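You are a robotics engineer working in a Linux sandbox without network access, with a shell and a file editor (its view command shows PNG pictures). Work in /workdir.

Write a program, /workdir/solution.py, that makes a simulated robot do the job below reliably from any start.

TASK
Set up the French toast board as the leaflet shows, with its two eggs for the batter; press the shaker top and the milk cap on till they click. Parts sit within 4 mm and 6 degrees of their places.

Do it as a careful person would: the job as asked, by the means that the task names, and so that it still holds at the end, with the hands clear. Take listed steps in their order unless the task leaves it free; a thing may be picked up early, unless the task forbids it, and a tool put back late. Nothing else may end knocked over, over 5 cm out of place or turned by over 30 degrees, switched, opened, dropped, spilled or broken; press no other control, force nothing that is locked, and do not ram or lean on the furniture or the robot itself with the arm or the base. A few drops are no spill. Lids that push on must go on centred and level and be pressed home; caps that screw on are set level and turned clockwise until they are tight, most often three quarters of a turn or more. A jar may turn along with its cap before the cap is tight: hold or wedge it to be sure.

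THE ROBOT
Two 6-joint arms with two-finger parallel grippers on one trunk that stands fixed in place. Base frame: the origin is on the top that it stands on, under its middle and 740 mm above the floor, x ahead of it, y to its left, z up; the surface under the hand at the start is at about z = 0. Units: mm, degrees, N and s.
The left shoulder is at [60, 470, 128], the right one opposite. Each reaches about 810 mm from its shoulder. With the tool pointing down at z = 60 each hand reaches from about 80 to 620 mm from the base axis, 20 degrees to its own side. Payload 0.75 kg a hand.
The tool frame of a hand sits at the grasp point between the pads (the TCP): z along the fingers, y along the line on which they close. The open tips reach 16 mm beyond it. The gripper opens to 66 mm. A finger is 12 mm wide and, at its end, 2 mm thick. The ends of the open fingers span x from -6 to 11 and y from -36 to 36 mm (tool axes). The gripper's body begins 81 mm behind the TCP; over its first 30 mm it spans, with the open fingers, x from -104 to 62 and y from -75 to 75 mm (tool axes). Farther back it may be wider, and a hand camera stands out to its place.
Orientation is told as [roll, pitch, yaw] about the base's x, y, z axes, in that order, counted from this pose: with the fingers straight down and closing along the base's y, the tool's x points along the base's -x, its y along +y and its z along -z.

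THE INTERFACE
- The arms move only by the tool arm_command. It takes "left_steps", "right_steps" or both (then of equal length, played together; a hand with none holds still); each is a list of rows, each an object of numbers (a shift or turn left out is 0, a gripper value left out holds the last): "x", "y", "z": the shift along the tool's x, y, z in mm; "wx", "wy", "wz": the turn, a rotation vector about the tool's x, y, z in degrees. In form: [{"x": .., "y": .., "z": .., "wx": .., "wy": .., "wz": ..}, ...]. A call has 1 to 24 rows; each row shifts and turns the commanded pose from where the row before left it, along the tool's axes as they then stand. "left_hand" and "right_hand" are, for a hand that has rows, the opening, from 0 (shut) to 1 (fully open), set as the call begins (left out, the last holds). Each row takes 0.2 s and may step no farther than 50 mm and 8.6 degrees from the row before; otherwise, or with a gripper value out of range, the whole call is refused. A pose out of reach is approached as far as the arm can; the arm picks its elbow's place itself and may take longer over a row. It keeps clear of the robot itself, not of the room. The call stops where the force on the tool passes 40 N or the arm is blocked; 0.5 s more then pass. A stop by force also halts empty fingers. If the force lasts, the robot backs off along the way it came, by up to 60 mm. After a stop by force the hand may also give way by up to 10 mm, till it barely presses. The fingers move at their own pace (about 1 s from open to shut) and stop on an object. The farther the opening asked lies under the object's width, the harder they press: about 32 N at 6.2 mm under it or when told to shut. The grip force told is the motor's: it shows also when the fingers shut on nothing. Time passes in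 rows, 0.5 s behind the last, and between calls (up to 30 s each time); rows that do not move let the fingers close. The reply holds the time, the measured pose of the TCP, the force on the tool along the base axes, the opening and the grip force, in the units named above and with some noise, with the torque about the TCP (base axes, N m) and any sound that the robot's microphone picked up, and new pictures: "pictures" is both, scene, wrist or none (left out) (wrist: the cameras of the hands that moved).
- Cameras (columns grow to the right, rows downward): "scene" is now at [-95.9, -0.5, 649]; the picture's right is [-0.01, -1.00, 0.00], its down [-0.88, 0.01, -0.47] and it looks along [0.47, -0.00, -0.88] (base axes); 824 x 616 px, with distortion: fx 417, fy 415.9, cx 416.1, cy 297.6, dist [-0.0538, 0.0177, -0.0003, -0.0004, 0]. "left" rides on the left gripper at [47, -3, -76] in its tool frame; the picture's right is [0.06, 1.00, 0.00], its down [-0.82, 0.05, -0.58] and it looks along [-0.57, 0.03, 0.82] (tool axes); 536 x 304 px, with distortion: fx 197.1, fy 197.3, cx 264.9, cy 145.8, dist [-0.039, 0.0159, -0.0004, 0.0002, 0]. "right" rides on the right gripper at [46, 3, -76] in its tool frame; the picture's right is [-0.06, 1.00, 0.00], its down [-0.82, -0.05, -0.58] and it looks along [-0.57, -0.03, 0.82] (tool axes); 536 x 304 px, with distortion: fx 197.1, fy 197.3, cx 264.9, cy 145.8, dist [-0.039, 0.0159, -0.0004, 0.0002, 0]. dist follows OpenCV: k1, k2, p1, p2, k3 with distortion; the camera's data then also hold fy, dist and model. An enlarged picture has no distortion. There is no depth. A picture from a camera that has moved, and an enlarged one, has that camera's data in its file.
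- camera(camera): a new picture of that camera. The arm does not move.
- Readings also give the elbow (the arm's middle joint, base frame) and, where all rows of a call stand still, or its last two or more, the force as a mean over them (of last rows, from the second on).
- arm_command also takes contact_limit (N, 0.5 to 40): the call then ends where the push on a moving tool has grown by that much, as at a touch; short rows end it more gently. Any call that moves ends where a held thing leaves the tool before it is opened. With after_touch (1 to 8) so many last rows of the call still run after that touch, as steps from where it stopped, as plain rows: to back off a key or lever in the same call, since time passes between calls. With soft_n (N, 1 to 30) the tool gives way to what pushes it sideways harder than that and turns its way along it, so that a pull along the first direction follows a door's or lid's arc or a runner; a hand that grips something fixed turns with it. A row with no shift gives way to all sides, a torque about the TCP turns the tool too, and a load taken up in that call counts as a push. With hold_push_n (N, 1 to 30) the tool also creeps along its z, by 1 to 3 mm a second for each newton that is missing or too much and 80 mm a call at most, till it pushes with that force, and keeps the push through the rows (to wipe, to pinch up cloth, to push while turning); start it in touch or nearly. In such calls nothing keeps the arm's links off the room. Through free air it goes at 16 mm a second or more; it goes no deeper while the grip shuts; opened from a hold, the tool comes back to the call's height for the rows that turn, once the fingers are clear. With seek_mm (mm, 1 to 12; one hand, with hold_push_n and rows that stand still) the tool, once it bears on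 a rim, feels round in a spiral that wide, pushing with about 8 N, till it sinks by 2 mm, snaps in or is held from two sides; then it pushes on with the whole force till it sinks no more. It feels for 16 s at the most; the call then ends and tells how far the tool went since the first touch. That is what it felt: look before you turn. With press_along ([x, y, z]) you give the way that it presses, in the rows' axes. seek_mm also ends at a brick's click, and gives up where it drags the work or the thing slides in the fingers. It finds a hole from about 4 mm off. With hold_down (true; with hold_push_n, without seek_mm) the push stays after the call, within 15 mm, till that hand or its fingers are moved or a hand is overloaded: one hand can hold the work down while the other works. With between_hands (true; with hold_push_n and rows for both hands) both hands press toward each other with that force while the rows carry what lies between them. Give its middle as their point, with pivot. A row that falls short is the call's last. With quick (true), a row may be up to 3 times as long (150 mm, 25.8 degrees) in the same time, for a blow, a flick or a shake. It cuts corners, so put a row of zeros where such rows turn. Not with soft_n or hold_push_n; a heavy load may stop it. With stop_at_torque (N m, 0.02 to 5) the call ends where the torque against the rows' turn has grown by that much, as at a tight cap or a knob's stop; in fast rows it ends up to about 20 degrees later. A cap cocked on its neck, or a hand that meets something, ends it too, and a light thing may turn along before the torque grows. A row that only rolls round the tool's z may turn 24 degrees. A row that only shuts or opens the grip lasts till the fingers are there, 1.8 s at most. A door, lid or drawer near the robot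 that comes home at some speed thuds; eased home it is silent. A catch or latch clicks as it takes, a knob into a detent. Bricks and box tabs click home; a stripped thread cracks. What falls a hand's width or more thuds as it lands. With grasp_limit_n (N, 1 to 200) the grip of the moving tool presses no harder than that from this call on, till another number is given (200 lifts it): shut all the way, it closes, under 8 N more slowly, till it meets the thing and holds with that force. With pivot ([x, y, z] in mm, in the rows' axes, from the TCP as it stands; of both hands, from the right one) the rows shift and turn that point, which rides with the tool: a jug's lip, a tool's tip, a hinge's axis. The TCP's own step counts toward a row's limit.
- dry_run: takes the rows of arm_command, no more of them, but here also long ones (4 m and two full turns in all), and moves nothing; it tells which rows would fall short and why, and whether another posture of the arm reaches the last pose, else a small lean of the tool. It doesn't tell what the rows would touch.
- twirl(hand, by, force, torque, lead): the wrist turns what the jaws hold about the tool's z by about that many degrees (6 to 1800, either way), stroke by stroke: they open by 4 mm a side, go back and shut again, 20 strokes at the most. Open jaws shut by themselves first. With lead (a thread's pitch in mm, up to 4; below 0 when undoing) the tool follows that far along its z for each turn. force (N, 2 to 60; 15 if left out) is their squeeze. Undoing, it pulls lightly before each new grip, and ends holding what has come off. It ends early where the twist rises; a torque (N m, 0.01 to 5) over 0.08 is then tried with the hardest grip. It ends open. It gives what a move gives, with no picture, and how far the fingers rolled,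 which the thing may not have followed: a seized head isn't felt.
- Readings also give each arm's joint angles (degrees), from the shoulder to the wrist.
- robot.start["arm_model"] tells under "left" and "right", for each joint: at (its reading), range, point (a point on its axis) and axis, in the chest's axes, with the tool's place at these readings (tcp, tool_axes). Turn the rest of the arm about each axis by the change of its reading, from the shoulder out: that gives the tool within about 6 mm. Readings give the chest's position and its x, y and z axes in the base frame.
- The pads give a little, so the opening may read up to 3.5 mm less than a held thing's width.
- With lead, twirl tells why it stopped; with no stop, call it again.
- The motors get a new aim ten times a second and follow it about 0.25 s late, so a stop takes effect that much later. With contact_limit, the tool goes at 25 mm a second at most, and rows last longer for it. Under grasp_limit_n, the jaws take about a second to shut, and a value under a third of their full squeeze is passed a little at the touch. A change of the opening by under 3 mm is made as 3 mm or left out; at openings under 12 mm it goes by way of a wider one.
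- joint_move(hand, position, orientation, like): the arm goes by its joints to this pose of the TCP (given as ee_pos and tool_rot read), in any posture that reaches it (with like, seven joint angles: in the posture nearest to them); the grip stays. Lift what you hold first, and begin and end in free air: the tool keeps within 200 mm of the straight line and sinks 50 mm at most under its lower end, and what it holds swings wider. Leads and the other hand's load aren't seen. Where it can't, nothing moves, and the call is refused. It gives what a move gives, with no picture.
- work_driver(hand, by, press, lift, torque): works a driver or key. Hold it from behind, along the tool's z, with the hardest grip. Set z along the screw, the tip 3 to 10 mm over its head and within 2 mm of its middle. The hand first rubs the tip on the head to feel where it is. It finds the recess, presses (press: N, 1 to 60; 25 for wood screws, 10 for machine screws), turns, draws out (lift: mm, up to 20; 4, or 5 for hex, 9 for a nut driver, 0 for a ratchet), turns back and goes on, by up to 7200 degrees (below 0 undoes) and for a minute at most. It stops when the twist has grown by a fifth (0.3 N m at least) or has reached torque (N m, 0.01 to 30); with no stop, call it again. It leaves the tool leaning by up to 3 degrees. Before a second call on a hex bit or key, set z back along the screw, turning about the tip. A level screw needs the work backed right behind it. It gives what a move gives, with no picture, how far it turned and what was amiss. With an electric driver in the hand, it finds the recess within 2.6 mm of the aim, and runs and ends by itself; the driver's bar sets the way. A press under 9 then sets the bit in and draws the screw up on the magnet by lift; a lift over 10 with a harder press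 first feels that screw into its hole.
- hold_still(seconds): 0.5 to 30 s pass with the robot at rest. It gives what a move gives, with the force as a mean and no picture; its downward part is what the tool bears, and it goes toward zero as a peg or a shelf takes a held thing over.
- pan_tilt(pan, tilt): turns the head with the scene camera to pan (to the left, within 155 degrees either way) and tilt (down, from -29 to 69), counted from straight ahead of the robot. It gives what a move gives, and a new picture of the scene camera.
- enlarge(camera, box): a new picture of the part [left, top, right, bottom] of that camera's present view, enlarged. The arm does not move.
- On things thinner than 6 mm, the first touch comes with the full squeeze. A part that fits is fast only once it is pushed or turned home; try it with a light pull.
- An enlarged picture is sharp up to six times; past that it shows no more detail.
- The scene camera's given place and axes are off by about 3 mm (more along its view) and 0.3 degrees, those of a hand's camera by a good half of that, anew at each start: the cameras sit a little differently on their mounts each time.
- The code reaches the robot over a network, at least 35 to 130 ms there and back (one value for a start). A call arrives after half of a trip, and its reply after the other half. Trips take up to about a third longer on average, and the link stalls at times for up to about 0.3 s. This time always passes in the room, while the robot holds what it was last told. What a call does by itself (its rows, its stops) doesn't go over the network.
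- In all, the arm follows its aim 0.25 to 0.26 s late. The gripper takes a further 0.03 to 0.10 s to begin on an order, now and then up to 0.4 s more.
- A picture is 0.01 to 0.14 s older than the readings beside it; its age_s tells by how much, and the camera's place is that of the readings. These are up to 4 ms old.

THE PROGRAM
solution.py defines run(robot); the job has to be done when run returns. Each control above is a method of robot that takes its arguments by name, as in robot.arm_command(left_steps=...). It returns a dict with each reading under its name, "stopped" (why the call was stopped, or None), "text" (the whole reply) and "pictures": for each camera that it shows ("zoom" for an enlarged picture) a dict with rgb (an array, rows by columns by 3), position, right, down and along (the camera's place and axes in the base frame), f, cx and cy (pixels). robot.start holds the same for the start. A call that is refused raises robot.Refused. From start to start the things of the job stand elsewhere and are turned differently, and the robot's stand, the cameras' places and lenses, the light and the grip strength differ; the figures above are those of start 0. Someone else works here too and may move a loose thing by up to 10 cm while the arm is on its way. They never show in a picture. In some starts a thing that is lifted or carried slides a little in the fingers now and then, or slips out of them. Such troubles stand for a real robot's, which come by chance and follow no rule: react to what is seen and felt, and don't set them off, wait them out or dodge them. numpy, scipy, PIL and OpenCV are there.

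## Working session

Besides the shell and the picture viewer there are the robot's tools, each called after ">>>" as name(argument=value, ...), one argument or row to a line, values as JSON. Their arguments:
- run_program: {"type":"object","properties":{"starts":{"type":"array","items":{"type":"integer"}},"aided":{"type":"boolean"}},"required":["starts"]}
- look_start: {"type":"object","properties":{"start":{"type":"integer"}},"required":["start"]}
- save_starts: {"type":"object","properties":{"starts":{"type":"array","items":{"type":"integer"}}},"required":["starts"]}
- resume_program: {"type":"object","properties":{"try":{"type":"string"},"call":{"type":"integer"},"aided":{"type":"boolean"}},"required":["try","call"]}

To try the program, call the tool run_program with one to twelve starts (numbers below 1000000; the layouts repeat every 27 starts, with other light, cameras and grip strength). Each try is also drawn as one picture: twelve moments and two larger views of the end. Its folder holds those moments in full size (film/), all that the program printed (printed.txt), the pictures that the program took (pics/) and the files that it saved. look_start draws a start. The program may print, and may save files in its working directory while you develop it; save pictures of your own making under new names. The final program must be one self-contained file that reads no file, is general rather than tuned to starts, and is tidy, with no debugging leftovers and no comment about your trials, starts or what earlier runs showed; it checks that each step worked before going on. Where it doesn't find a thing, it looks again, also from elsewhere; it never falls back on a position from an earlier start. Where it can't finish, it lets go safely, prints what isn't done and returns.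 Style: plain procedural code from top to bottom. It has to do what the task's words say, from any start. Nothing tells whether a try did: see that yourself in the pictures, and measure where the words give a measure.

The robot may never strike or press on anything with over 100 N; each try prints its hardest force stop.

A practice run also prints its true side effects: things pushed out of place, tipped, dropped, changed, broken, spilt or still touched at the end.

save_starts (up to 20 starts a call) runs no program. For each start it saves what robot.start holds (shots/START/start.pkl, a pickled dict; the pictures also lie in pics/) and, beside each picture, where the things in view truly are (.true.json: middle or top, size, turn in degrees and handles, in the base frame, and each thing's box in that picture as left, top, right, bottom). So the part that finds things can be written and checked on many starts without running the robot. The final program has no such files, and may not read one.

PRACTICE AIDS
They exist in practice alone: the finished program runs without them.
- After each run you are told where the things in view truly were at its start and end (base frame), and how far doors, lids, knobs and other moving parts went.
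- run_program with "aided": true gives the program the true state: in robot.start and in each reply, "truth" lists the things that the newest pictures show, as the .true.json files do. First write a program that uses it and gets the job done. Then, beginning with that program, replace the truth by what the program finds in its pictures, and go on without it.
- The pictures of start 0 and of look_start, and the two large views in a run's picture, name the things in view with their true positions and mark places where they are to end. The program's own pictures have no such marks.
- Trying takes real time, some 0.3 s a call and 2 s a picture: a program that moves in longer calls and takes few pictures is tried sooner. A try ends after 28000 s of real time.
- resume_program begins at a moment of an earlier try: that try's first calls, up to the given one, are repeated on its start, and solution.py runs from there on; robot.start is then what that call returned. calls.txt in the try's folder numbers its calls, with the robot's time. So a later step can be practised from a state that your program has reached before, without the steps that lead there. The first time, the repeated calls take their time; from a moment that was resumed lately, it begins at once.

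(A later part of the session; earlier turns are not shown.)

```bash
cd /workdir; cat dev/src/1_*.py dev/src/2_*.py dev/src/3_*.py dev/src/4_*.py
```

```text
"""Sets up the French toast board with two soft-jointed arms.

Every thing is known by its shape, which is matched to the edges in the pictures. The hand
cameras also tell how far the arms' readings are off. Each step of the leaflet is planned clear of
everything else, carried out by feel, checked with the scene camera and repeated if it failed.
Units are mm, degrees and N; a pose is a 4 x 4 matrix.
"""
from itertools import product
from types import SimpleNamespace as Record

import cv2
import numpy as np
from scipy.spatial import ConvexHull
from scipy.spatial.transform import Rotation


class Setback(Exception):
    """A move did not go as planned."""


# Geometry

def turn(vector):
    return cv2.Rodrigues(np.radians(np.array(vector, float)))[0]


def turn_of(matrix):
    return Rotation.from_matrix(matrix[:3, :3]).as_rotvec(degrees=True)


def pose(place=(0, 0, 0), rotation=np.eye(3)):
    matrix = np.eye(4)
    matrix[:3, :3], matrix[:3, 3] = rotation, place
    return matrix


def yawed(angle):
    return pose(rotation=turn([0, 0, angle]))


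def raised(frame, height):
    return pose([0, 0, height]) @ frame


def inverse(frame):
    return pose(-frame[:3, 3] @ frame[:3, :3], frame[:3, :3].T)


def apply(frame, points):
    return np.asarray(points, float) @ frame[:3, :3].T + frame[:3, 3]


def unit(vectors):
    return vectors / np.maximum(np.linalg.norm(vectors, axis=-1, keepdims=True), 1e-9)


def tilt(axis):
    return np.degrees(np.arccos(np.clip(axis[2], -1, 1)))


def motion(twist, pivot):
    """The rigid motion that shifts the pivot by twist[:3] and turns about it by twist[3:]."""
    rotation = turn(twist[3:])
    return pose(pivot - rotation @ pivot + twist[:3], rotation)


def twist_of(change, pivot):
    return np.r_[apply(change, pivot) - pivot, turn_of(change)]


def between(start, end, shares):
    twist = twist_of(end @ inverse(start), start[:3, 3])
    return [motion(twist * share, start[:3, 3]) @ start for share in shares]


# Shapes, each in its own frame with z up from its foot

def ring(radius, z, at=(0, 0), across=None):
    angles = np.radians(np.arange(0, 360, 6))
    return np.column_stack([at[0] + radius * np.cos(angles),
                            at[1] + (across or radius) * np.sin(angles), z + 0 * angles])


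def lathe(*profile, at=(0, 0)):
    return np.vstack([ring(radius, z, at) for radius, z in profile])


def rectangle(a, b, z, at=(0, 0), corner=0):
    angles = np.linspace(0, np.pi / 2, 5 if corner else 1)
    arc = np.column_stack([np.cos(angles), np.sin(angles)]) * corner + [a - corner, b - corner]
    outline = np.vstack([arc, arc[::-1] * [-1, 1], -arc, arc[::-1] * [1, -1]]) + at
    return np.column_stack([outline, np.full(len(outline), z)])


def box(xs, ys, zs):
    return np.array(list(product(xs, ys, zs)), float)


def labels(radius, half_angle, low, high):
    angles = np.radians(np.linspace(-half_angle, half_angle, 17))
    arc = radius * np.column_stack([np.sin(angles), np.cos(angles), 0 * angles])
    outline = np.vstack([arc + [0, 0, low], arc[::-1] + [0, 0, high]])
    return [outline, outline * [-1, -1, 1]]


def shape(hulls=(), lines=(), blocks=()):
    """Hulls are convex solids whose outline shows, blocks only take up room, lines are edges."""
    solids = []
    for points in [*hulls, *blocks]:
        planes = np.unique(ConvexHull(points).equations.round(4), axis=0)
        middle = points.mean(0)
        solids.append(Record(points=points, planes=planes, middle=middle,
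                             radius=np.linalg.norm(points - middle, axis=1).max()))
    return Record(hulls=hulls, lines=lines, solids=solids,
                  points=np.vstack([*hulls, *lines, *blocks]))


BOARD_TOP, HOLE_FLOOR, ROW = 30.3, 16, -68
OVALS, EGG_HOLES = [(-95, 45), (95, 45)], [(-165, ROW), (-100, ROW)]
MILK_HOLE, SQUARE_HOLE, VANILLA_HOLE, TUBE = (-22, ROW), (54, ROW), (118, ROW), (172.2, ROW)
TUBE_TOP = 72
TUB_FOOT = ring(52.3, 3.3, across=38.5)
TUB_RIM = ring(82.2, 66.3 + 11.5 * ring(1, 0)[:, 0] ** 2, across=53.7)
FORK_HEAD = np.array([(0, y, z) for y, z in [
    (2.9, 91), (2.9, 118), (11.7, 132), (11.7, 140), (10.2, 176), (8.5, 176), (7, 140),
    (5.5, 140), (4, 176), (2.3, 176), (0.7, 140)]], float)
FORK_OUTLINE = np.vstack([FORK_HEAD, FORK_HEAD[::-1] * [1, -1, 1]])
SHAKER_LABEL = box((20.8,), (-18, 18), (18.5, 47.9))[[0, 1, 3, 2]]

BOARD = shape(
    lines=[rectangle(200, 110, BOARD_TOP), rectangle(22, 22, BOARD_TOP, SQUARE_HOLE),
           *(ring(59.2, BOARD_TOP, at, 43.8) for at in OVALS),
           *(ring(21.3, BOARD_TOP, at) for at in EGG_HOLES),
           ring(27.5, BOARD_TOP, MILK_HOLE), ring(18.2, BOARD_TOP, VANILLA_HOLE),
           ring(12.2, TUBE_TOP, TUBE), ring(8.6, TUBE_TOP - 1.8, TUBE)],
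    blocks=[box((-200, 200), (-110, 110), (0, BOARD_TOP)),
            lathe((12.2, BOARD_TOP), (12.2, TUBE_TOP - 4), at=TUBE)])
TRAY = shape(
    lines=[rectangle(104, 154, 10.5, corner=12)],
    blocks=[box((-104, 104), (-154, 154), (0, 4)),
            *(box((s * 99, s * 104), (-154, 154), (0, 12)) for s in (1, -1)),
            *(box((-104, 104), (s * 149, s * 154), (0, 12)) for s in (1, -1))])
TUB = shape([np.vstack([ring(49.3, 0, across=35.5), TUB_FOOT, TUB_RIM])], [TUB_RIM])
EGG = shape([lathe(*((22 * np.sin(a) * (1 + 0.104 * np.cos(a)), 28.5 * (1 - np.cos(a)))
                     for a in np.linspace(0.05, np.pi - 0.05, 21)))])
MILK = shape([lathe((22.5, 0), (26, 3.5), (26, 66.2), (21.4, 78), (16, 92.6)),
              lathe((16, 92.6), (16, 103.4)), lathe((17.5, 103.4), (17.5, 109.2), (16, 110.7))],
             labels(26, 44.4, 24.3, 56))
SHAKER = shape([np.vstack([rectangle(17, 17, 0), rectangle(20.8, 20.8, 3.8, corner=3.8),
                           rectangle(20.8, 20.8, 63.6, corner=3.8), rectangle(17, 17, 67.4)]),
                lathe((16.9, 67.4), (16.9, 78.5), (16, 79.4))],
               [ring(14.6, 79.4), *(apply(yawed(a), SHAKER_LABEL) for a in range(0, 360, 90))])
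VANILLA = shape([lathe((14.4, 0), (17.1, 2.7), (17.1, 56), (14.2, 62), (10.9, 66), (9, 69.4)),
                 lathe((10.9, 74.2), (10.9, 88.3), (10.2, 89))], labels(17.1, 61, 20.2, 45.7))
CAP = shape([lathe((20.5, 0), (20.5, 12.2))], [ring(20.5, 12.2)])
TOP = shape([lathe((19.7, 0), (19.7, 16.4))], [ring(19.7, 16.4)])
FORK = shape([lathe((4.9, 0), (7.3, 2.8), (7.3, 87.4), (5.3, 91.3))], [FORK_OUTLINE])


def fingers(gap):
    finger = np.vstack([box((-5, 9), (0, 3), (16.5,)), box((-22, 30), (0, 38), (-62, -81))])
    return [(finger + [0, gap / 2, 0]) * [1, side, 1] for side in (1, -1)]


GRIPPER_BODY = [box((-26, 26), (-75, 75), (-111, -81)), box((-104, -26), (-23, 23), (-165, -81)),
                box((26, 62), (-16, 16), (-111, -78)), box((-32, 32), (-38, 38), (-225, -111))]


# Matching shapes to pictures. A body is a pair of a shape and its pose.

def make_view(picture, correction):
    axes = np.column_stack([picture[key] for key in ("right", "down", "along")])
    frame = correction @ pose(picture["position"], Rotation.from_matrix(axes).as_matrix())
    image = cv2.GaussianBlur(picture["rgb"].astype(np.float32) + 25, (0, 0), 0.8)
    slope = (cv2.Sobel(image, -1, 1, 0) + 1j * cv2.Sobel(image, -1, 0, 1)) / (8 * image)
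    grain = (slope ** 2).sum(2) / ((np.abs(slope) ** 2).sum(2) + 0.04 ** 2)
    return Record(frame=frame, image=image, size=np.array(image.shape[1::-1]), f=picture["f"],
                  centre=np.array([picture["cx"], picture["cy"]]),
                  grain=np.dstack([grain.real, grain.imag]).astype(np.float32))


def project(view, points):
    local = (points - view.frame[:3, 3]) @ view.frame[:3, :3]
    return view.centre + view.f * local[..., :2] / np.maximum(local[..., 2:], 1)


def in_picture(view, pixels, margin=3):
    return ((pixels > margin) & (pixels < view.size - 1 - margin)).all(-1)


def sample(image, pixels):
    spots = pixels.reshape(-1, *pixels.shape[-2:]).astype(np.float32)
    values = cv2.remap(image, spots, None, cv2.INTER_LINEAR, borderMode=cv2.BORDER_REPLICATE)
    return values.reshape(pixels.shape[:-1] + image.shape[2:])


def hidden(points, eye, bodies):
    covered = np.zeros(len(points), bool)
    for form, frame in bodies:
        local, origin = apply(inverse(frame), points), apply(inverse(frame), eye)
        rays = unit(local - origin)
        for solid in form.solids:
            miss = np.linalg.norm(np.cross(solid.middle - origin, rays), axis=1)
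            near = np.flatnonzero((miss < solid.radius) & ~covered)
            normals, offsets = solid.planes[:, :3], solid.planes[:, 3] + 0.5
            at_point, at_eye = local[near] @ normals.T + offsets, normals @ origin + offsets
            cut = at_point / (at_point - at_eye + 1e-9)
            enters = np.where(at_point > at_eye, cut, 0).max(1, initial=0)
            covered[near] = enters < np.where(at_point > at_eye, 1, cut).min(1, initial=1)
    return covered


def edge_points(view, bodies, others=(), spacing=5):
    """Points on the edges of the bodies that the view shows, and the edges' normals in it."""
    eye, loops = view.frame[:3, 3], []
    for form, frame in bodies:
        loops += [apply(frame, line) for line in form.lines]
        for hull in form.hulls:
            points = apply(frame, hull)
            ahead = unit(points.mean(0) - eye)
            side = unit(np.cross(ahead, [0.3, 0.5, 0.8]))
            flat = (points - eye) @ np.column_stack([side, np.cross(ahead, side)])
            flat *= 1000 / np.maximum((points - eye) @ ahead, 1)[:, None]
            loops.append(points[cv2.convexHull(flat.astype(np.float32), returnPoints=False)[:, 0]])
    starts = np.vstack(loops)
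    spans = np.vstack([np.roll(loop, -1, 0) for loop in loops]) - starts
    counts = (np.linalg.norm(spans, axis=1) / 3).astype(int) + 1
    steps = np.repeat(spans / counts[:, None], counts, 0)
    starts = np.repeat(starts, counts, 0) + steps * np.concatenate([*map(np.arange, counts)])[:, None]
    begin, end = project(view, starts), project(view, starts + steps)
    lengths = np.linalg.norm(end - begin, axis=1) * in_picture(view, begin)
    lengths *= (starts - eye) @ view.frame[:3, 2] > 20
    run = np.cumsum(lengths)
    marks = np.arange(spacing / 2, run[-1], spacing)
    k = np.searchsorted(run, marks)
    points = starts[k] + steps[k] * (1 - (run[k] - marks) / lengths[k])[:, None]
    shown = in_picture(view, project(view, points)) & ~hidden(points, eye, [*bodies, *others])
    return points[shown], unit(end - begin)[k][shown, ::-1] * [1, -1]


def edge_offsets(view, pixels, normals, reach):
    """How far along each normal the likeliest edge of the picture lies, and its contrast."""
    offsets = np.arange(-reach - 1.5, reach + 1.6, 0.5)
    along = np.arange(-2, 3)[:, None, None] * (normals[:, ::-1] * [1, -1])[:, None, None]
    grid = pixels[:, None, None] + along + offsets[:, None] * normals[:, None, None]
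    profile = sample(view.image, grid).mean(1)
    profile /= profile.mean(1, keepdims=True)
    slope, offsets = np.linalg.norm(profile[:, 2:] - profile[:, :-2], axis=2), offsets[2:-2]
    before, peak, after = slope[:, :-2], slope[:, 1:-1], slope[:, 2:]
    worth = (peak >= before) * (peak > after) * np.sqrt(peak) * np.exp(-(offsets / reach) ** 2)
    best = np.arange(len(pixels)), worth.argmax(1)
    before, peak, after = before[best], peak[best], after[best]
    fine = 0.25 * (before - after) / np.minimum(before - 2 * peak + after, -1e-9)
    return offsets[best[1]] + fine * (worth[best] > 0), peak * (worth[best] > 0)


def alignment(grain, pixels, normals):
    """How well the picture's edges at these pixels run across these normals, from -1 to 1."""
    doubled = np.column_stack([normals[:, 0] ** 2 - normals[:, 1] ** 2, 2 * normals.prod(1)])
    return (sample(grain, pixels) * doubled).sum(-1)


def pixel_rates(view, points, pivot):
    pixels = project(view, points)
    rates = [project(view, apply(motion(twist, pivot), points)) - pixels for twist in np.eye(6) / 100]
    return pixels, 100 * np.stack(rates, -1)


def rough_match(views, bodies, others, pivot, spread):
    """Tries random motions, ever finer, and gives the one that lays most edges onto edges."""
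    sights = []
    for view in views:
        points, normals = edge_points(view, bodies, others)
        if len(points) >= 10:
            few = slice(None, None, len(points) // 150 + 1)
            pixels, rates = pixel_rates(view, points[few], pivot)
            sights.append((view, pixels, normals[few], rates @ spread))
    size = spread.shape[1]
    if not sights:
        return np.zeros(size)
    rates = np.concatenate([sight[3] for sight in sights])
    gains, modes = np.linalg.eigh(np.einsum("nai,naj->ij", rates, rates) / len(rates))
    random = np.random.default_rng(0)
    trials = 1.3 * random.normal(size=(5000, size)) * np.linspace(0, 1, 5000)[:, None] ** 0.2
    for blur in np.geomspace(max(np.sqrt(gains.sum()) / 5, 1.2), 1.2, 4):
        grains = [cv2.GaussianBlur(sight[0].grain, (0, 0), blur) for sight in sights]
        for _ in range(3):
            score = sum(alignment(grain, pixels + np.einsum("nai,mi->mna", rates, trials), normals).sum(1)
                        for grain, (_, pixels, normals, rates) in zip(grains, sights))
            best = trials[np.argsort(-score * np.exp(-0.01 * (trials ** 2).sum(1)))[:50]]
            strides = np.minimum(0.5 * blur / np.sqrt(np.abs(gains) + 1e-9), 0.4)
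            trials = np.vstack([best, np.repeat(best, 16, 0) + random.normal(size=(800, size)) * strides @ modes.T])
    return best[0]


def match(views, bodies, others, pivot, spread):
    """Moves the bodies together till their edges fit the views.

    The motion is the twist spread @ amounts about the pivot, with amounts about 1 in size. Gives
    that motion, the amounts, their covariance, and the share of the edge points that were found.
    """
    amounts = rough_match(views, bodies, others, pivot, spread)
    for reach in (5, 3, 2, 2):
        change = motion(spread @ amounts, pivot)
        parts = []
        for view in views:
            points, normals = edge_points(view, [(form, change @ frame) for form, frame in bodies], others)
            if len(points) >= 10:
                pixels, rates = pixel_rates(view, points, apply(change, pivot))
                parts.append((np.einsum("na,nai->ni", normals, rates) @ spread,
                              *edge_offsets(view, pixels, normals, reach), alignment(view.grain, pixels, normals)))
        if not parts:
            return Record(share=0, count=0)
        rates, offsets, contrast, aligned = map(np.concatenate, zip(*parts))
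        step = np.zeros(len(amounts))
        for _ in range(4):
            misfit = (offsets - rates @ step) / (reach / 3.5)
            weights = 0.25 * contrast ** 2 / (contrast ** 2 + 0.04 ** 2) / (1 + misfit ** 2) ** 2
            information = rates.T @ (rates * weights[:, None]) + np.eye(len(amounts))
            step = np.linalg.solve(information, rates.T @ (weights * offsets) - amounts)
        amounts = amounts + step
    found = (np.abs(offsets - rates @ step) < 1.2) & (aligned > 0.1)
    return Record(change=motion(spread @ amounts, pivot), amounts=amounts,
                  covariance=np.linalg.inv(information), share=found.mean(), count=len(found))


# The kinds of things, and the ways a hand can hold them

DOWN = np.diag([-1.0, 1.0, -1.0])
UPRIGHT, LYING = np.eye(3), turn([0, 90, 0])

# Bounds on log(red / green), log(blue / green) and log(green), less those of the table
WOOD = [(-0.1, 0.3), (-0.5, 0.15), (-0.6, 0.5)]
SLATE = [(-0.4, -0.1), (0.15, 0.5), (-0.6, 0.6)]
GREEN = [(-9, -0.6), (-9, -0.3), (-9, 9)]
RED = [(0.7, 9), (-9, 9), (-9, 9)]
BLUE = [(-9, -0.55), (0.55, 9), (-9, 9)]
BROWN = [(0.2, 0.7), (-0.8, 0), (-1.5, -0.2)]
WHITE = [(-0.25, 0.03), (0.08, 0.35), (-0.25, 9)]
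BLACK = [(-0.4, 0.2), (-0.1, 0.5), (-9, -0.6)]
STEEL = [(-0.3, 0.05), (0.08, 0.4), (-0.9, 0.9)]


def grips_at(site, slants, below):
    """Tool poses that close along the site's y, with the fingertips this far along its z."""
    grips = []
    for slant, roll in product(slants, (0, 180)):
        angle = np.radians(abs(slant))
        pad = [2, 0, 16.5 - (below - 7 * np.sin(angle)) / np.cos(angle)]
        grips.append(site @ pose(rotation=turn([0, slant, 0]) @ turn([0, 0, roll])) @ inverse(pose(pad)))
    return grips


def round_grips(height, slants, below):
    return [grip for angle in range(0, 360, 15)
            for grip in grips_at(pose([0, 0, height], turn([0, 0, angle]) @ DOWN), slants, below)]


def rim_grips():
    grips = []
    for k in (*range(7, 24, 2), *range(37, 54, 2)):
        across = unit(np.cross(TUB_RIM[k + 1] - TUB_RIM[k - 1], TUB_RIM[k] - TUB_FOOT[k]))
        down = unit(across * across[2] - [0, 0, 1])
        site = pose(TUB_RIM[k] + 12 * down, np.column_stack([np.cross(across, down), across, down]))
        grips += grips_at(site, (-45, -30, -15, 0, 15, 30, 45), 11)
    return grips


def kind(form, mark, colour, period, grips=(), width=0, squeeze=200, spins=True, rests=((UPRIGHT, 0),)):
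    """The mark is a point on the thing's axis that shows its colour; the thing looks the same
    after a turn by its period (0: any turn); it spins if it fits its place at any turn; rests are
    the attitudes it can lie in, each with the height of its foot."""
    return Record(form=form, mark=np.array([0, 0, mark], float), colour=np.array(colour), period=period,
                  grips=grips, width=width, squeeze=squeeze, spins=spins, rests=rests)


SLANTS = (0, 15, 30, 42, 54)
KINDS = {
    "board": kind(BOARD, 30, WOOD, 360),
    "tray": kind(TRAY, 4, SLATE, 180),
    "tub": kind(TUB, 35, GREEN, 180, rim_grips(), 12, spins=False),
    "vanilla": kind(VANILLA, 83, RED, 180, round_grips(82, SLANTS, 10), 22),
    "cap": kind(CAP, 10, BLUE, 0, round_grips(10, SLANTS, 8), 41),
    "shaker": kind(SHAKER, 72, BROWN, 90, round_grips(76, SLANTS, 6.5), 34, spins=False),
    "milk": kind(MILK, 90, WHITE, 180, round_grips(106, SLANTS, 12), 35),
    "egg": kind(EGG, 32, WHITE, 0, round_grips(26, SLANTS, 8.5), 44, squeeze=9),
    "fork": kind(FORK, 45, BLACK, 180, round_grips(66, (42, 50, 58), 7), 14,
                 rests=((LYING, 14), (LYING, 7.3))),
    "top": kind(TOP, 15, STEEL, 0, round_grips(12, SLANTS, 8.5), 40),
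}
```

```bash
cd /workdir; cat dev/src/5_*.py dev/src/6_*.py
```

```text
# The arms. Joints are waist, shoulder, elbow, forearm roll, wrist pitch and wrist roll.

LIMITS = np.array([[-170, 170], [-95, 66], [14, 165], [-165, 165], [12, 120], [-168, 168]])
DEAD_BAND = np.array([0.24, 0.45, 0.35, 0.1, 0.1, 0.3])
# Spread of the joints' offsets, the arm's stand and the camera's mount, and its growth per look
ERROR_SPREAD = np.array([1.5, 0.8, 0.8, 3, 2, 2, 4, 4, 1, 0.1, 0.1, 0.4, 1.2, 1.2, 1.2, 0.2, 0.2, 0.2])
ERROR_DRIFT = np.array([0.05, 0.08, 0.08, 0.1, 0.1, 0.1, 0.4, 0.4, 0.4, *[0] * 9])
STAND = shape(blocks=[lathe((112, 0), (112, 24)), lathe((68, 0), (68, 165))])
UPPER_ARM = shape(blocks=[box((-22, 22), (-30, 30), (120, 320)), box((-22, 85), (-35, 35), (275, 325))])
FOREARM = shape(blocks=[box((-25, 25), (-30, 30), (0, 320))])


def make_arm(name, side, park):
    return Record(name=name, side=side, shoulder=np.array([60, 470 * side, 128]), park=pose(park, DOWN),
                  errors=np.zeros(18), covariance=np.diag(ERROR_SPREAD ** 2), way=np.zeros(6),
                  sag=np.array([0, -0.7, -0.6, 0, 0, 0]), held=None)


def links(arm, joints):
    """The frames of upper arm, forearm and tool at these joint readings."""
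    upper = pose(arm.shoulder, turn([0, 0, -arm.side * joints[0]]) @ turn([0, joints[1], 0]))
    fore = upper @ pose([59.55, 0, 300], turn([0, joints[2], 0]))
    wrist = turn([0, 0, -arm.side * joints[3]]) @ turn([0, joints[4], 0]) @ turn([0, 0, -arm.side * joints[5]])
    return upper, fore, fore @ pose([0, 0, 300], wrist) @ pose([0, 0, 199.7])


def solve(arm, tool):
    """The joint readings at which the tool reads as this pose, or the nearest to it."""
    x, y, z = tool[:3, 3] - 199.7 * tool[:3, 2] - arm.shoulder
    bend = np.arccos(np.clip((x * x + y * y + z * z - 305.85 ** 2 - 300 ** 2) / (600 * 305.85), -1, 1))
    lean = np.arctan2(np.hypot(x, y), z) - np.arctan2(300 * np.sin(bend), 305.85 + 300 * np.cos(bend))
    waist, lean, bend = np.degrees([np.arctan2(y, x), lean, bend])
    wrist = (turn([0, 0, waist]) @ turn([0, lean + bend, 0])).T @ tool[:3, :3]
    forearm, roll = np.degrees(np.arctan2([wrist[1, 2], wrist[2, 1]], [wrist[0, 2], -wrist[2, 0]]))
    return np.array([-arm.side * waist, lean - 11.23, bend + 11.23,
                     -arm.side * forearm, tilt(wrist[:, 2]), -arm.side * roll])


def true_tool(arm, joints, errors):
    return motion(errors[6:12], arm.shoulder) @ links(arm, joints + errors[:6])[2]


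def tool_pose(arm):
    return true_tool(arm, arm.joints, arm.errors)


def joints_for(arm, tool):
    """The joint readings at which the tool truly has this pose."""
    return solve(arm, inverse(motion(arm.errors[6:12], arm.shoulder)) @ tool) - arm.errors[:6]


def camera_correction(arm, errors):
    mount = motion(errors[12:], np.array([47, 0, -76]))
    return true_tool(arm, arm.joints, errors) @ mount @ inverse(links(arm, arm.joints)[2])


def arm_bodies(arm):
    upper, fore, _ = links(arm, arm.joints + arm.errors[:6])
    return [(STAND, pose(arm.shoulder * [1, 1, 0])), (UPPER_ARM, upper), (FOREARM, fore),
            (shape(blocks=fingers(arm.gap) + GRIPPER_BODY), tool_pose(arm))]


def read(job, reply):
    for arm in job.arms:
        rotation = Rotation.from_euler("xyz", reply[f"{arm.name}_tool_rot"], degrees=True).as_matrix()
        arm.joints = solve(arm, pose(reply[f"{arm.name}_ee_pos"], rotation @ DOWN))
        arm.gap = reply[f"{arm.name}_finger_gap"]
    return reply


def aim_for(arm, joints, before):
    """The command that brings the joints here, allowing for their sag and friction."""
    arm.way = np.where(np.abs(joints - before) > 0.02, np.sign(joints - before), arm.way)
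    return joints + arm.sag + DEAD_BAND * arm.way


def arrive(job, arm, aim, reply):
    read(job, reply)
    if reply["stopped"]:
        arm.aim = arm.joints + arm.sag
        raise Setback(f"the {arm.name} arm was stopped: {reply['stopped']}")
    arm.aim, arm.sag = aim, aim - arm.joints - DEAD_BAND * arm.way
    return reply


def swing(job, arm, joints):
    """Goes by the joints."""
    aim = aim_for(arm, joints, arm.joints)
    tool = links(arm, aim)[2]
    angles = Rotation.from_matrix(tool[:3, :3] @ DOWN).as_euler("xyz", degrees=True)
    arrive(job, arm, aim, job.robot.joint_move(hand=arm.name, position=tool[:3, 3].tolist(),
                                               orientation=angles.tolist(), like=np.insert(aim, 2, 0).tolist()))


def follow(job, arm, path, **options):
    """Leads the tool through these true poses."""
    for first in range(0, len(path), 20):
        rows, before, command = [], arm.joints, links(arm, arm.aim)[2]
        for tool in path[first:first + 20]:
            joints = joints_for(arm, tool)
            aim = aim_for(arm, joints, before)
            step = twist_of(inverse(command) @ links(arm, aim)[2], np.zeros(3))
            rows.append(dict(zip(("x", "y", "z", "wx", "wy", "wz"), step.tolist())))
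            before, command = joints, links(arm, aim)[2]
        reply = arrive(job, arm, aim, job.robot.arm_command(**{f"{arm.name}_steps": rows}, **options))
    return reply


def straight(start, end, stride=18):
    twist = twist_of(end @ inverse(start), start[:3, 3])
    count = int(max(np.linalg.norm(twist[:3]) / stride, np.linalg.norm(twist[3:]) / 3.5)) + 2
    return between(start, end, (1 - np.cos(np.pi * np.arange(1, count + 1) / count)) / 2)


def glide(job, arm, tool, stride=18, **options):
    return follow(job, arm, straight(tool_pose(arm), tool, stride), **options)


def settle(job, arm, tool, tolerance):
    for _ in range(6):
        miss = twist_of(tool @ inverse(tool_pose(arm)), tool[:3, 3])
        if np.linalg.norm(miss[:3]) < tolerance and np.linalg.norm(miss[3:]) < 1:
            return
        follow(job, arm, [tool])


def set_fingers(job, arm, gap, squeeze=200):
    return read(job, job.robot.arm_command(**{f"{arm.name}_steps": [{}] * 7, f"{arm.name}_hand": gap / 66},
                                           grasp_limit_n=squeeze))


# Finding things

def body(thing):
    return thing.kind.form, thing.pose


def known_bodies(job, but=None):
    return [body(thing) for thing in job.things if thing.pose is not None and thing is not but]


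def robot_bodies(job):
    return [part for arm in job.arms for part in arm_bodies(arm)]


def scene_picture(job, points):
    """An enlarged picture of the scene camera that takes in these points."""
    whole = job.whole
    local = (points - whole["position"]) @ np.column_stack([whole["right"], whole["down"], whole["along"]])
    flat = local[:, :2] / local[:, 2:]
    pixels = flat * (1 + whole["dist"][0] * (flat ** 2).sum(1, keepdims=True)) * whole["f"] + [whole["cx"], whole["cy"]]
    size = np.array(whole["rgb"].shape[1::-1])
    half = size * np.clip(((np.ptp(pixels, axis=0) + 24) / size).max(), 1 / 6, 1) / 2
    middle = np.clip((pixels.min(0) + pixels.max(0)) / 2, half, size - half)
    return job.robot.enlarge(camera="scene", box=[int(x) for x in (*middle - half, *middle + half)])["pictures"]["zoom"]


def scene_view(job, points):
    return make_view(scene_picture(job, points), job.level)


def hand_picture(job, arm):
    read(job, job.robot.hold_still(seconds=0.5))
    return job.robot.enlarge(camera=arm.name, box=[48, 0, 488, 250])["pictures"]["zoom"]


def calibrate(job, arm, picture, but=None):
    """Corrects the arm's errors by where its camera sees the known things, and gives that view."""
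    correction, pivot = camera_correction(arm, arm.errors), tool_pose(arm)[:3, 3]
    view = make_view(picture, correction)
    rates = np.column_stack([100 * twist_of(correction @ inverse(camera_correction(arm, arm.errors + nudge)), pivot)
                             for nudge in np.eye(18) / 100])
    root = np.linalg.cholesky(arm.covariance + np.diag(ERROR_DRIFT ** 2))
    others = arm_bodies(arm)[3:] + ([body(but)] if but and but.pose is not None else [])
    fit = match([view], known_bodies(job, but), others, pivot, rates @ root)
    if fit.share > 0.45 and fit.count > 40:
        arm.errors = arm.errors + root @ fit.amounts
        arm.covariance = root @ fit.covariance @ root.T
        view.frame = camera_correction(arm, arm.errors) @ inverse(correction) @ view.frame
    view.fit = fit
    return view


def refine(job, thing, guess, views, shift, lift, lean, spin):
    """Fits the thing to the views near the guessed pose, within about these mm and degrees."""
    spread = np.diag([shift, shift, lift, lean, lean, spin])
    fit = match(views, [(thing.kind.form, guess)], known_bodies(job, thing) + robot_bodies(job),
                apply(guess, thing.kind.mark), spread)
    if fit.share < 0.6 or fit.count < 40:
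        return False
    thing.pose = fit.change @ guess
    return True


def guesses(job, thing, view, region):
    """Poses in the region where the view shows the thing's colour and outline, with their scores."""
    sort = thing.kind
    size = np.ptp(sort.form.points, axis=0).max()
    step, turn_step = (8, 3) if size > 200 else (3, 1000 / size if size > 150 else 15)
    tone = (np.log(view.image - 10) - job.table_tone) @ np.array([[1, 0, 0], [-1, -1, 1], [0, 1, 0]])
    coloured = ((tone > sort.colour[:, 0]) & (tone < sort.colour[:, 1])).all(2).astype(np.float32)
    pixel = view.f / 750
    coloured = cv2.blur(coloured, (int(step * step * pixel) + 1,) * 2)
    grain = cv2.GaussianBlur(view.grain, (0, 0), step * pixel / 2.5)
    grid = box(*(np.arange(low, high, step) for low, high in zip(region.min(0)[:2], region.max(0)[:2])), (0,))
    grounds = [body(other) for other in job.things if other.pose is not None and not other.kind.grips]
    grid[:, 2] = height_at(relief(grounds), grid)
    found = []
    for attitude, foot in sort.rests:
        spots = grid + [0, 0, foot + (attitude @ sort.mark)[2]]
        pixels = project(view, spots)
        columns, rows = np.clip(pixels.round().astype(int), 0, view.size - 1).T
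        spots = spots[in_picture(view, pixels) & (coloured[rows, columns] > 0.2)]
        spots = spots[~hidden(spots, view.frame[:3, 3], known_bodies(job) + robot_bodies(job))]
        patches = spots[:, :2] // (40 * step) @ [1000, 1]
        yaws = np.arange(0, (sort.period or 1) if attitude is UPRIGHT else 360, turn_step)
        for patch in np.unique(patches):
            group = spots[patches == patch]
            middle, trials = group.mean(0), []
            for yaw in yaws:
                frame = pose(middle, turn([0, 0, yaw]) @ attitude) @ pose(-sort.mark)
                points, normals = edge_points(view, [(sort.form, frame)], spacing=2 * step * pixel)
                if len(points) >= 10:
                    scores = alignment(grain, project(view, points + (group - middle)[:, None]), normals).sum(1)
                    trials.append((scores.max() / (len(points) + 5), pose(group[scores.argmax()] - middle) @ frame))
            found += sorted(trials, key=lambda trial: -trial[0])[:1]
    return found


REGIONS = [box((40, 600), ys, (0, 60)) for ys in ((100, 620), (-320, 320), (-620, -100))]


def search(job, things):
    """Looks all over the table for these things; those that it doesn't find have no pose."""
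    views = [scene_view(job, region) for region in REGIONS]
    table = np.vstack([sample(view.image, project(view, box(range(100, 500, 10), range(y, y + 340, 10), (0,))))
                       for view, y in zip(views, (170, -170, -510))])
    job.table_tone = np.log(np.median(table, axis=0) - 10)
    for thing in things:
        thing.pose = None
    for thing in things:
        found = [guess for view, region in zip(views, REGIONS) for guess in guesses(job, thing, view, region)]
        for _, guess in sorted(found, key=lambda guess: -guess[0])[:6]:
            view = scene_view(job, apply(guess, thing.kind.form.points))
            if thing is job.board:
                if refine(job, thing, guess, [view], 5, 3, 0.4, 1.5):
                    level = pose([*thing.pose[:2, 3], 0]) @ yawed(heading(thing.pose)) @ inverse(thing.pose)
                    job.level, thing.pose = level @ job.level, level @ thing.pose
                    for view in views:
                        view.frame = level @ view.frame
                    break
            elif refine(job, thing, guess, [view], 4, 0.5, 0.2, 6 if thing.kind.grips else 1.5):
                break


def heading(frame):
    return np.degrees(np.arctan2(frame[1, 0], frame[0, 0]))
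```

```bash
cd /workdir; cat dev/src/7_*.py dev/src/8_*.py dev/harness.py
```

```text
# Keeping clear. The room is a map of heights, and hands come and go from above.

CELL, CORNER, MAP_SIZE = 2.5, np.array([-400, -900]), np.array([520, 720])
MARGINS = (2.5, 7.5, 15)
# The mast of the scene camera, and the room behind and beside the work that the arms stay out of
KEEP_OUT = shape(blocks=[lathe((48, 0), (48, 45), at=(45, 0)), box((-200, 75), (-32, 32), (0, 900)),
                         np.vstack([box((505, 880), (-270, 270), (0,)), box((690, 880), (-270, 270), (280,))]),
                         box((-390, 880), (-890, -597), (0, 900))])


def cells(points):
    return np.clip(np.round((points[..., :2] - CORNER) / CELL).astype(int), 0, MAP_SIZE - 1)


def height_at(heights, points):
    return heights[tuple(cells(points).T)]


def relief(bodies):
    heights = np.zeros(MAP_SIZE, np.float32)
    for form, frame in bodies:
        for solid in form.solids:
            corners = cells(apply(frame, solid.points))
            window = tuple(slice(low, high + 1) for low, high in zip(corners.min(0), corners.max(0)))
            spots = np.moveaxis(np.mgrid[window], 0, -1) * CELL + CORNER
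            planes = solid.planes @ inverse(frame)
            upward = planes[:, 2] > 0
            levels = -(spots @ planes[:, :2].T + planes[:, 3]) / np.where(upward, planes[:, 2] + 1e-6, planes[:, 2] - 1e-6)
            top, bottom = levels[..., upward].min(-1), levels[..., ~upward].max(-1)
            heights[window] = np.maximum(heights[window], np.where(top > bottom, top, 0))
    return heights


def obstacles(job, but=None):
    """Height maps of all but this thing, widened by each of the margins."""
    stands = [arm_bodies(arm)[0] for arm in job.arms]
    heights = relief(known_bodies(job, but) + stands + [(KEEP_OUT, np.eye(4))])
    sizes = [2 * round(margin / CELL) + 1 for margin in MARGINS]
    return [cv2.dilate(heights, cv2.getStructuringElement(cv2.MORPH_ELLIPSE, (size, size))) for size in sizes]


def wire(solids, spacing):
    """Points spread over the edges of these convex sets of points."""
    points = []
    for corners in solids:
        for a, b, _ in corners[ConvexHull(corners).simplices][:, [[0, 1, 2], [1, 2, 0], [2, 0, 1]]].reshape(-1, 3, 3):
            points.append(np.linspace(a, b, int(np.linalg.norm(b - a) / spacing * 2) + 2))
    points = np.vstack(points)
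    return points[np.unique(points // spacing, axis=0, return_index=True)[1]]


BODY_WIRE = wire(GRIPPER_BODY, 10)
LINK_WIRES = [wire([solid.points for solid in link.solids], 25) for link in (UPPER_ARM, FOREARM)]


def hand_wire(gap):
    return np.vstack([*fingers(gap), wire(fingers(gap), 4)])


def within_limits(joints):
    return ((joints > LIMITS[:, 0]) & (joints < LIMITS[:, 1])).all()


def room_at(arm, joints, cloud, maps, above):
    """By how many of the margins the arm keeps clear, with the cloud this far above things."""
    if not within_limits(joints):
        return 0
    upper, fore, _ = links(arm, joints + arm.errors[:6])
    tool = true_tool(arm, joints, arm.errors)
    points = np.vstack([apply(tool, cloud) - [0, 0, above], apply(tool, BODY_WIRE) - [0, 0, above + 5],
                        apply(upper, LINK_WIRES[0]), apply(fore, LINK_WIRES[1])])
    at = tuple(cells(points).T)
    return sum((heights[at] < points[:, 2]).all() for heights in maps)


def strain(arm, tool, cloud, maps):
    """How awkward it is to come straight down to this tool pose; infinite if it can't be done."""
    joints = joints_for(arm, tool)
    room = room_at(arm, joints, cloud, maps, 0.5)
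    if not room or not room_at(arm, joints_for(arm, raised(tool, 60)), cloud, maps, 0.5):
        return np.inf
    spare = np.minimum(joints - LIMITS[:, 0], LIMITS[:, 1] - joints)
    return (tilt(-tool[:3, 2]) / 40) ** 2 + (3, 1, 0)[room - 1] + np.exp(-spare / 15).sum() * 2


def way_in(arm, tool, cloud, maps):
    """A pose above this one between which and its park the arm can swing, or None."""
    park = joints_for(arm, arm.park)
    for height in range(50, 200, 20):
        above = raised(tool, height)
        path = np.linspace(park, joints_for(arm, above), 20)
        if all(room_at(arm, joints, cloud, maps, 25) >= (2 if k > 18 else 1) for k, joints in enumerate(path)):
            return above
    return None


def way_across(arm, start, end, cloud, maps):
    """Poses above the start and the end between which the load can go straight, or None."""
    for lift, drop in sorted(product(range(30, 200, 20), repeat=2), key=sum):
        ends = raised(start, lift), raised(end, drop)
        path = np.array([joints_for(arm, tool) for tool in between(*ends, np.linspace(0, 1, 40))])
        if np.abs(np.diff(path, axis=0)).max() < 12 and all(
                room_at(arm, joints, cloud, maps, 18) >= 2 for joints in path):
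            return ends
    return None


def plan_move(job, thing, seat):
    """The arm, grip and ways that bring the thing to its seat most easily and best turned."""
    sort = thing.kind
    maps, all_maps = obstacles(job, thing), obstacles(job)
    gap = min(sort.width + 20, 66)
    cloud = hand_wire(gap)
    yaws = range(0, 360, 15 if sort.spins else sort.period)
    options = []
    for arm in job.arms:
        strains = {}
        for grip in sort.grips:
            first = strain(arm, thing.pose @ grip, cloud, maps)
            for yaw in yaws if first < np.inf else ():
                end = seat.pose @ yawed(yaw) @ grip
                key = end.round(1).tobytes()
                if key not in strains:
                    strains[key] = strain(arm, end, cloud, maps)
                wrong = min(yaw % sort.period, -yaw % sort.period) if sort.period else 0
                swept = np.linalg.norm(turn_of(end @ inverse(thing.pose @ grip)))
                options.append((first + strains[key] + swept / 200 + (wrong > 0) * 6 + wrong / 5, arm, grip, yaw))
    load = wire([solid.points for solid in sort.form.solids] + [sort.form.points], 8)
    for cost, arm, grip, yaw in sorted(options, key=lambda option: option[0])[:60]:
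        if cost == np.inf:
            break
        start, goal = thing.pose @ grip, seat.pose @ yawed(yaw)
        come = way_in(arm, start, cloud, all_maps)
        leave = way_in(arm, goal @ grip, cloud, [np.maximum(heights, relief([(sort.form, goal)])) for heights in maps])
        across = come is not None and leave is not None and way_across(
            arm, start, goal @ grip, np.vstack([cloud, apply(inverse(grip), load)]), maps)
        if across:
            return Record(arm=arm, grip=grip, gap=gap, goal=goal, come=come, across=across, leave=leave, cost=cost, yaw=yaw)
    return None


# Moving things

STIFFNESS = np.array([43, 265, 227, 10, 37, 10]) * 1000.0


def look_at_board(job, arm):
    """Finds the arm's errors from views of the board in several postures."""
    maps, cloud = obstacles(job), hand_wire(66)
    middle = job.board.pose[:3, 3]
    outward = np.degrees(np.arctan2(*(middle - arm.shoulder)[1::-1]))
    for swivel, slant, roll in ((0, 10, 0), (45, 25, 0), (-45, 25, 0)):
        attitude = turn([0, 0, outward + swivel]) @ turn([0, -slant, 0]) @ DOWN @ turn([0, 0, roll])
        for distance in (150, 180, 210):
            tool = pose(middle + [0, 0, 30] - distance * attitude @ unit(np.array([-0.3, 0, 1])), attitude)
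            if strain(arm, tool, cloud, maps) < np.inf and (above := way_in(arm, tool, cloud, maps)) is not None:
                swing(job, arm, joints_for(arm, above))
                calibrate(job, arm, hand_picture(job, arm))
                park(job, arm)
                break


def park(job, arm):
    swing(job, arm, joints_for(arm, arm.park))


def spot(job, arm, thing):
    """Makes sure with the hand's camera where the resting thing is."""
    view = calibrate(job, arm, hand_picture(job, arm), thing)
    if not refine(job, thing, thing.pose, [view], 3, 1, 0.3, 3):
        raise Setback(f"the {thing.name} is not where it was")


def check_hold(job, arm, thing):
    """Measures with both cameras how the thing sits in the fingers."""
    picture = hand_picture(job, arm)
    thing.pose = tool_pose(arm) @ arm.held
    scene = scene_view(job, apply(thing.pose, thing.kind.form.points))
    view = calibrate(job, arm, picture, thing)
    if not refine(job, thing, tool_pose(arm) @ arm.held, [view, scene], 2.5, 3, 3, 3 if thing.kind.period else 0.01):
        raise Setback(f"the {thing.name} is not in the hand as it should be")
    arm.held = inverse(tool_pose(arm)) @ thing.pose


def pick(job, thing, plan):
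    arm = plan.arm
    set_fingers(job, arm, plan.gap)
    swing(job, arm, joints_for(arm, plan.come))
    spot(job, arm, thing)
    glide(job, arm, raised(thing.pose @ plan.grip, 45))
    settle(job, arm, raised(thing.pose @ plan.grip, 45), 2)
    glide(job, arm, raised(thing.pose @ plan.grip, 3), 4, contact_limit=14)
    spot(job, arm, thing)
    settle(job, arm, thing.pose @ plan.grip, 1)
    arm.held = inverse(tool_pose(arm)) @ thing.pose
    set_fingers(job, arm, 0, thing.kind.squeeze)


def lower(job, arm, goal, entry):
    """Feels the way down toward the goal till the load bears; gives how far above it that is."""
    heights, sags = [], []
    while True:
        heights.append((tool_pose(arm) @ arm.held - goal)[2, 3])
        sags.append(arm.sag)
        if heights[-1] < -6 or len(heights) > 3 and heights[-4] - heights[-1] < 1.5:
            break
        stride = 2 if heights[-1] < 7 or heights[-1] > entry - 4 else 4
        follow(job, arm, [raised(goal, heights[-1] - stride) @ inverse(arm.held)])
    arm.sag = sags[-3]
    return heights[-1]


def press(job, arm):
    """Pushes the held lid straight down, ever harder, till it clicks."""
    rest, lid = arm.sag, tool_pose(arm) @ arm.held
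    rates = np.array([100 * ((true_tool(arm, arm.joints + nudge, arm.errors) @ arm.held - lid)[2, 3])
                      for nudge in np.eye(6) / 100])
    give = -np.degrees(np.degrees(rates) / STIFFNESS)
    clicked = False
    for force in range(4, 41, 4):
        arm.sag = rest + force * give
        height = (tool_pose(arm) @ arm.held - lid)[2, 3]
        reply = follow(job, arm, [raised(lid, height - 0.5) @ inverse(arm.held)])
        clicked = "click" in reply["text"]
        if clicked:
            break
    arm.sag = rest
    return clicked


def put(job, thing, plan, seat):
    arm = plan.arm
    glide(job, arm, plan.across[0], 10)
    follow(job, arm, straight(*plan.across))
    check_hold(job, arm, thing)
    glide(job, arm, raised(plan.goal, seat.entry + 14) @ inverse(arm.held), 8)
    settle(job, arm, raised(plan.goal, seat.entry + 12) @ inverse(arm.held), 2)
    check_hold(job, arm, thing)
    for _ in range(3):
        if lower(job, arm, plan.goal, seat.entry) < seat.entry - 2:
            break
        glide(job, arm, raised(plan.goal, seat.entry + 12) @ inverse(arm.held), 8)
        check_hold(job, arm, thing)
    if seat.lid:
        seat.clicked = press(job, arm)
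    follow(job, arm, [tool_pose(arm)])
    thing.pose, arm.held = tool_pose(arm) @ arm.held, None
    set_fingers(job, arm, plan.gap)
    glide(job, arm, plan.leave, 10)
    park(job, arm)


def run(robot):
    job = Record(robot=robot, level=np.eye(4),
                 arms=[make_arm("left", 1, [200, 560, 260]), make_arm("right", -1, [250, -480, 300])])
    names = ["board", "tray", "tray", "tub", "tub", "vanilla", "cap", "shaker", "milk", "egg", "egg", "fork", "top"]
    job.things = [Record(name=name, kind=KINDS[name], pose=None) for name in names]
    job.board = job.things[0]
    read(job, robot.start)
    for arm in job.arms:
        park(job, arm)
    job.whole = robot.pan_tilt(pan=0, tilt=54)["pictures"]["scene"]
    search(job, job.things)
    for arm in job.arms:
        look_at_board(job, arm)
    steps = [("tub", OVALS[0], 16, 14.3), ("tub", OVALS[1], 16, 14.3), ("egg", EGG_HOLES[0], 16, 14.3), ("egg", EGG_HOLES[1], 16, 14.3),
             ("milk", MILK_HOLE, 16, 14.3), ("cap", MILK_HOLE, 116.5, 10), ("shaker", SQUARE_HOLE, 16, 14.3), ("top", SQUARE_HOLE, 83, 12.4),
             ("vanilla", VANILLA_HOLE, 16, 14.3), ("fork", TUBE, 24, 48)]
    done = []
    for name, at, z, entry in steps:
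        seat = Record(pose=job.board.pose @ pose([*at, z]), entry=entry, lid=name in ("cap", "top"))
        if seat.lid:
            seat.pose[:2, 3] = done[-1].pose[:2, 3]
        thing = min((thing for thing in job.things if thing.name == name and not any(thing is other for other in done)),
                    key=lambda thing: np.linalg.norm((thing.pose - seat.pose)[:3, 3]))
        for attempt in range(2):
            plan = plan_move(job, thing, seat)
            try:
                pick(job, thing, plan)
                put(job, thing, plan, seat)
                refine(job, thing, plan.goal, [scene_view(job, apply(thing.pose, thing.kind.form.points))], 2, 0.3, 1, 3)
                break
            except Setback as trouble:
                print(trouble)
                arm = plan.arm
                set_fingers(job, arm, plan.gap)
                arm.held = None
                glide(job, arm, raised(tool_pose(arm), 70), 10)
                park(job, arm)
                search(job, [thing])
        done.append(thing)


# ---- development harness ----
import sys as _sys, time as _time, pickle as _pickle
_sys.path.insert(0, '/workdir/dev')
np.set_printoptions(linewidth=220, suppress=True, precision=2)
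_D = Record(out=None, job=None, n=0, t0=_time.time(), truth=[], pic=0)
def dbg(*a): print(f"[{_D.n}]", *a, file=_D.out, flush=True)
class _Log:
    def __init__(s, robot):
        s._r = robot; s.start = robot.start; s.Refused = robot.Refused; s._f = open('log.pkl', 'wb'); s._put('start', {}, robot.start)
    def _put(s, name, kw, r):
        q = dict(r); q['pictures'] = {c: {k: v for k, v in p.items() if k != 'rgb'} for c, p in r['pictures'].items()}
        _pickle.dump((_D.n, name, kw, q), s._f); s._f.flush()
        if r['pictures']: _D.truth = r.get('truth', []); _D.pic += 1
        if r.get('stopped'): dbg('STOPPED', r['stopped'])
        for k in r:
            if 'sound' in k or 'heard' in k or 'click' in k: dbg('SOUND', k, r[k])
    def __getattr__(s, name):
        def call(**kw):
            _D.n += 1
            r = getattr(s._r, name)(**kw); s._put(name, kw, r); return r
        return call
_TN = {'board': 'station board', 'tub': 'dipping tub', 'vanilla': 'vanilla bottle', 'cap': 'milk bottle cap', 'shaker': 'square cinnamon shaker', 'milk': 'small milk bottle', 'egg': 'white egg', 'fork': 'beating fork', 'top': 'shaker top', 'tray': 'tray'}
_MID = {'board': 36, 'tub': 38.5, 'vanilla': 44.5, 'cap': 6.2, 'shaker': 39.5, 'milk': 55, 'egg': 28, 'fork': 88, 'top': 8.2, 'tray': 6}
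def _truth(thing):
    c = apply(thing.pose, [0, 0, _MID[thing.name]]); ts = [t for t in _D.truth if _TN[thing.name] in t['name'] and 'centre' in t]
    if not ts: return ''
    t = min(ts, key=lambda t: np.linalg.norm(c - t['centre']))
    return f"| est-true {c - t['centre']} yaw {t.get('yaw')} tilt {t.get('tilt')} z {t.get('foot_top_z')}"
def _overlay(tag, views, bodies, others):
    ims = []
    for v in views:
        im = np.clip(v.image - 25, 0, 255).astype(np.uint8)
        P, n = edge_points(v, bodies, others, 6)
        if len(P):
            uv = project(v, P); r, g = edge_offsets(v, uv, n, 2); ok = (np.abs(r) < 1.2) & (alignment(v.grain, uv, n) > 0.1)
            for (a, b), k in zip(uv, ok): cv2.circle(im, (int(a * 16), int(b * 16)), 14, (0, 255, 255) if k else (255, 0, 255), -1, cv2.LINE_AA, 4)
        ims.append(cv2.resize(im, (int(im.shape[1] * 400 / im.shape[0]), 400), interpolation=cv2.INTER_AREA if im.shape[0] > 400 else cv2.INTER_CUBIC))
    cv2.imwrite(f'o{_D.n:04d}_{tag}.jpg', np.hstack(ims)[..., ::-1], [1, 88])
def _wrap(name):
    def deco(f):
        g = globals()[name]; globals()[name] = lambda *a, **k: f(g, *a, **k)
    return deco
@_wrap('match')
def _(g, views, bodies, others, pivot, spread):
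    f = _D.fit = g(views, bodies, others, pivot, spread)
    _overlay('cal' if spread.shape[1] > 6 else 'fit', views, [(s, getattr(f, 'change', np.eye(4)) @ T) for s, T in bodies], others)
    f.twist = spread @ f.amounts if f.count else None
    return f
@_wrap('refine')
def _(g, job, thing, guess, views, *a, **k):
    ok = g(job, thing, guess, views, *a, **k); f = _D.fit
    dbg('  refine', thing.name, len(views), 'OK' if ok else 'FAIL', f'share {f.share:.2f} n {f.count} d', f.twist, *([thing.pose[:3, 3], f'yaw {heading(thing.pose):.1f} tilt {tilt(thing.pose[:3,2]):.1f}', _truth(thing)] if ok else [guess[:3, 3]]))
    return ok
@_wrap('calibrate')
def _(g, job, arm, *a, **k):
    v = g(job, arm, *a, **k); f = _D.fit
    dbg('  cal', arm.name, f'share {f.share:.2f} n {f.count} d', f.twist, 'off', arm.errors[:6])
    return v
@_wrap('plan_move')
def _(g, job, thing, *a, **k):
    t = _time.time(); p = g(job, thing, *a, **k)
    dbg('PLAN', thing.name, None if p is None else f"{p.arm.name} tilt {tilt(-(thing.pose @ p.grip)[:3,2]):.0f} q {joints_for(p.arm, thing.pose @ p.grip).round()} -> {joints_for(p.arm, p.goal @ p.grip).round()}", f'{_time.time()-t:.1f}s total {_time.time()-_D.t0:.0f}s pics {_D.pic}')
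    _D.goal = None if p is None else p.goal
    return p
@_wrap('follow')
def _(g, job, arm, path, **k):
    r = g(job, arm, path, **k); T = tool_pose(arm)
    if arm.held is None: dbg('    go', len(path), 'miss', twist_of(T @ inverse(path[-1]), path[-1][:3, 3]), 'F', np.array(r[arm.name + '_wrist_force']))
    else: dbg('    go', len(path), 'part-goal', twist_of(T @ arm.held @ inverse(_D.goal), _D.goal[:3, 3]), 'F', np.array(r[arm.name + '_wrist_force']), 'gap', arm.gap)
    return r
@_wrap('set_fingers')
def _(g, job, arm, *a, **k):
    r = g(job, arm, *a, **k); dbg('  fingers', a, 'gap', arm.gap, 'force', r[arm.name + '_grasp_force']); return r
@_wrap('run')
def _(g, robot):
    _D.out = open('debug.txt', 'w')
    try: g(_Log(robot))
    finally: dbg('END', f'{_time.time()-_D.t0:.0f}s pics {_D.pic}')
```

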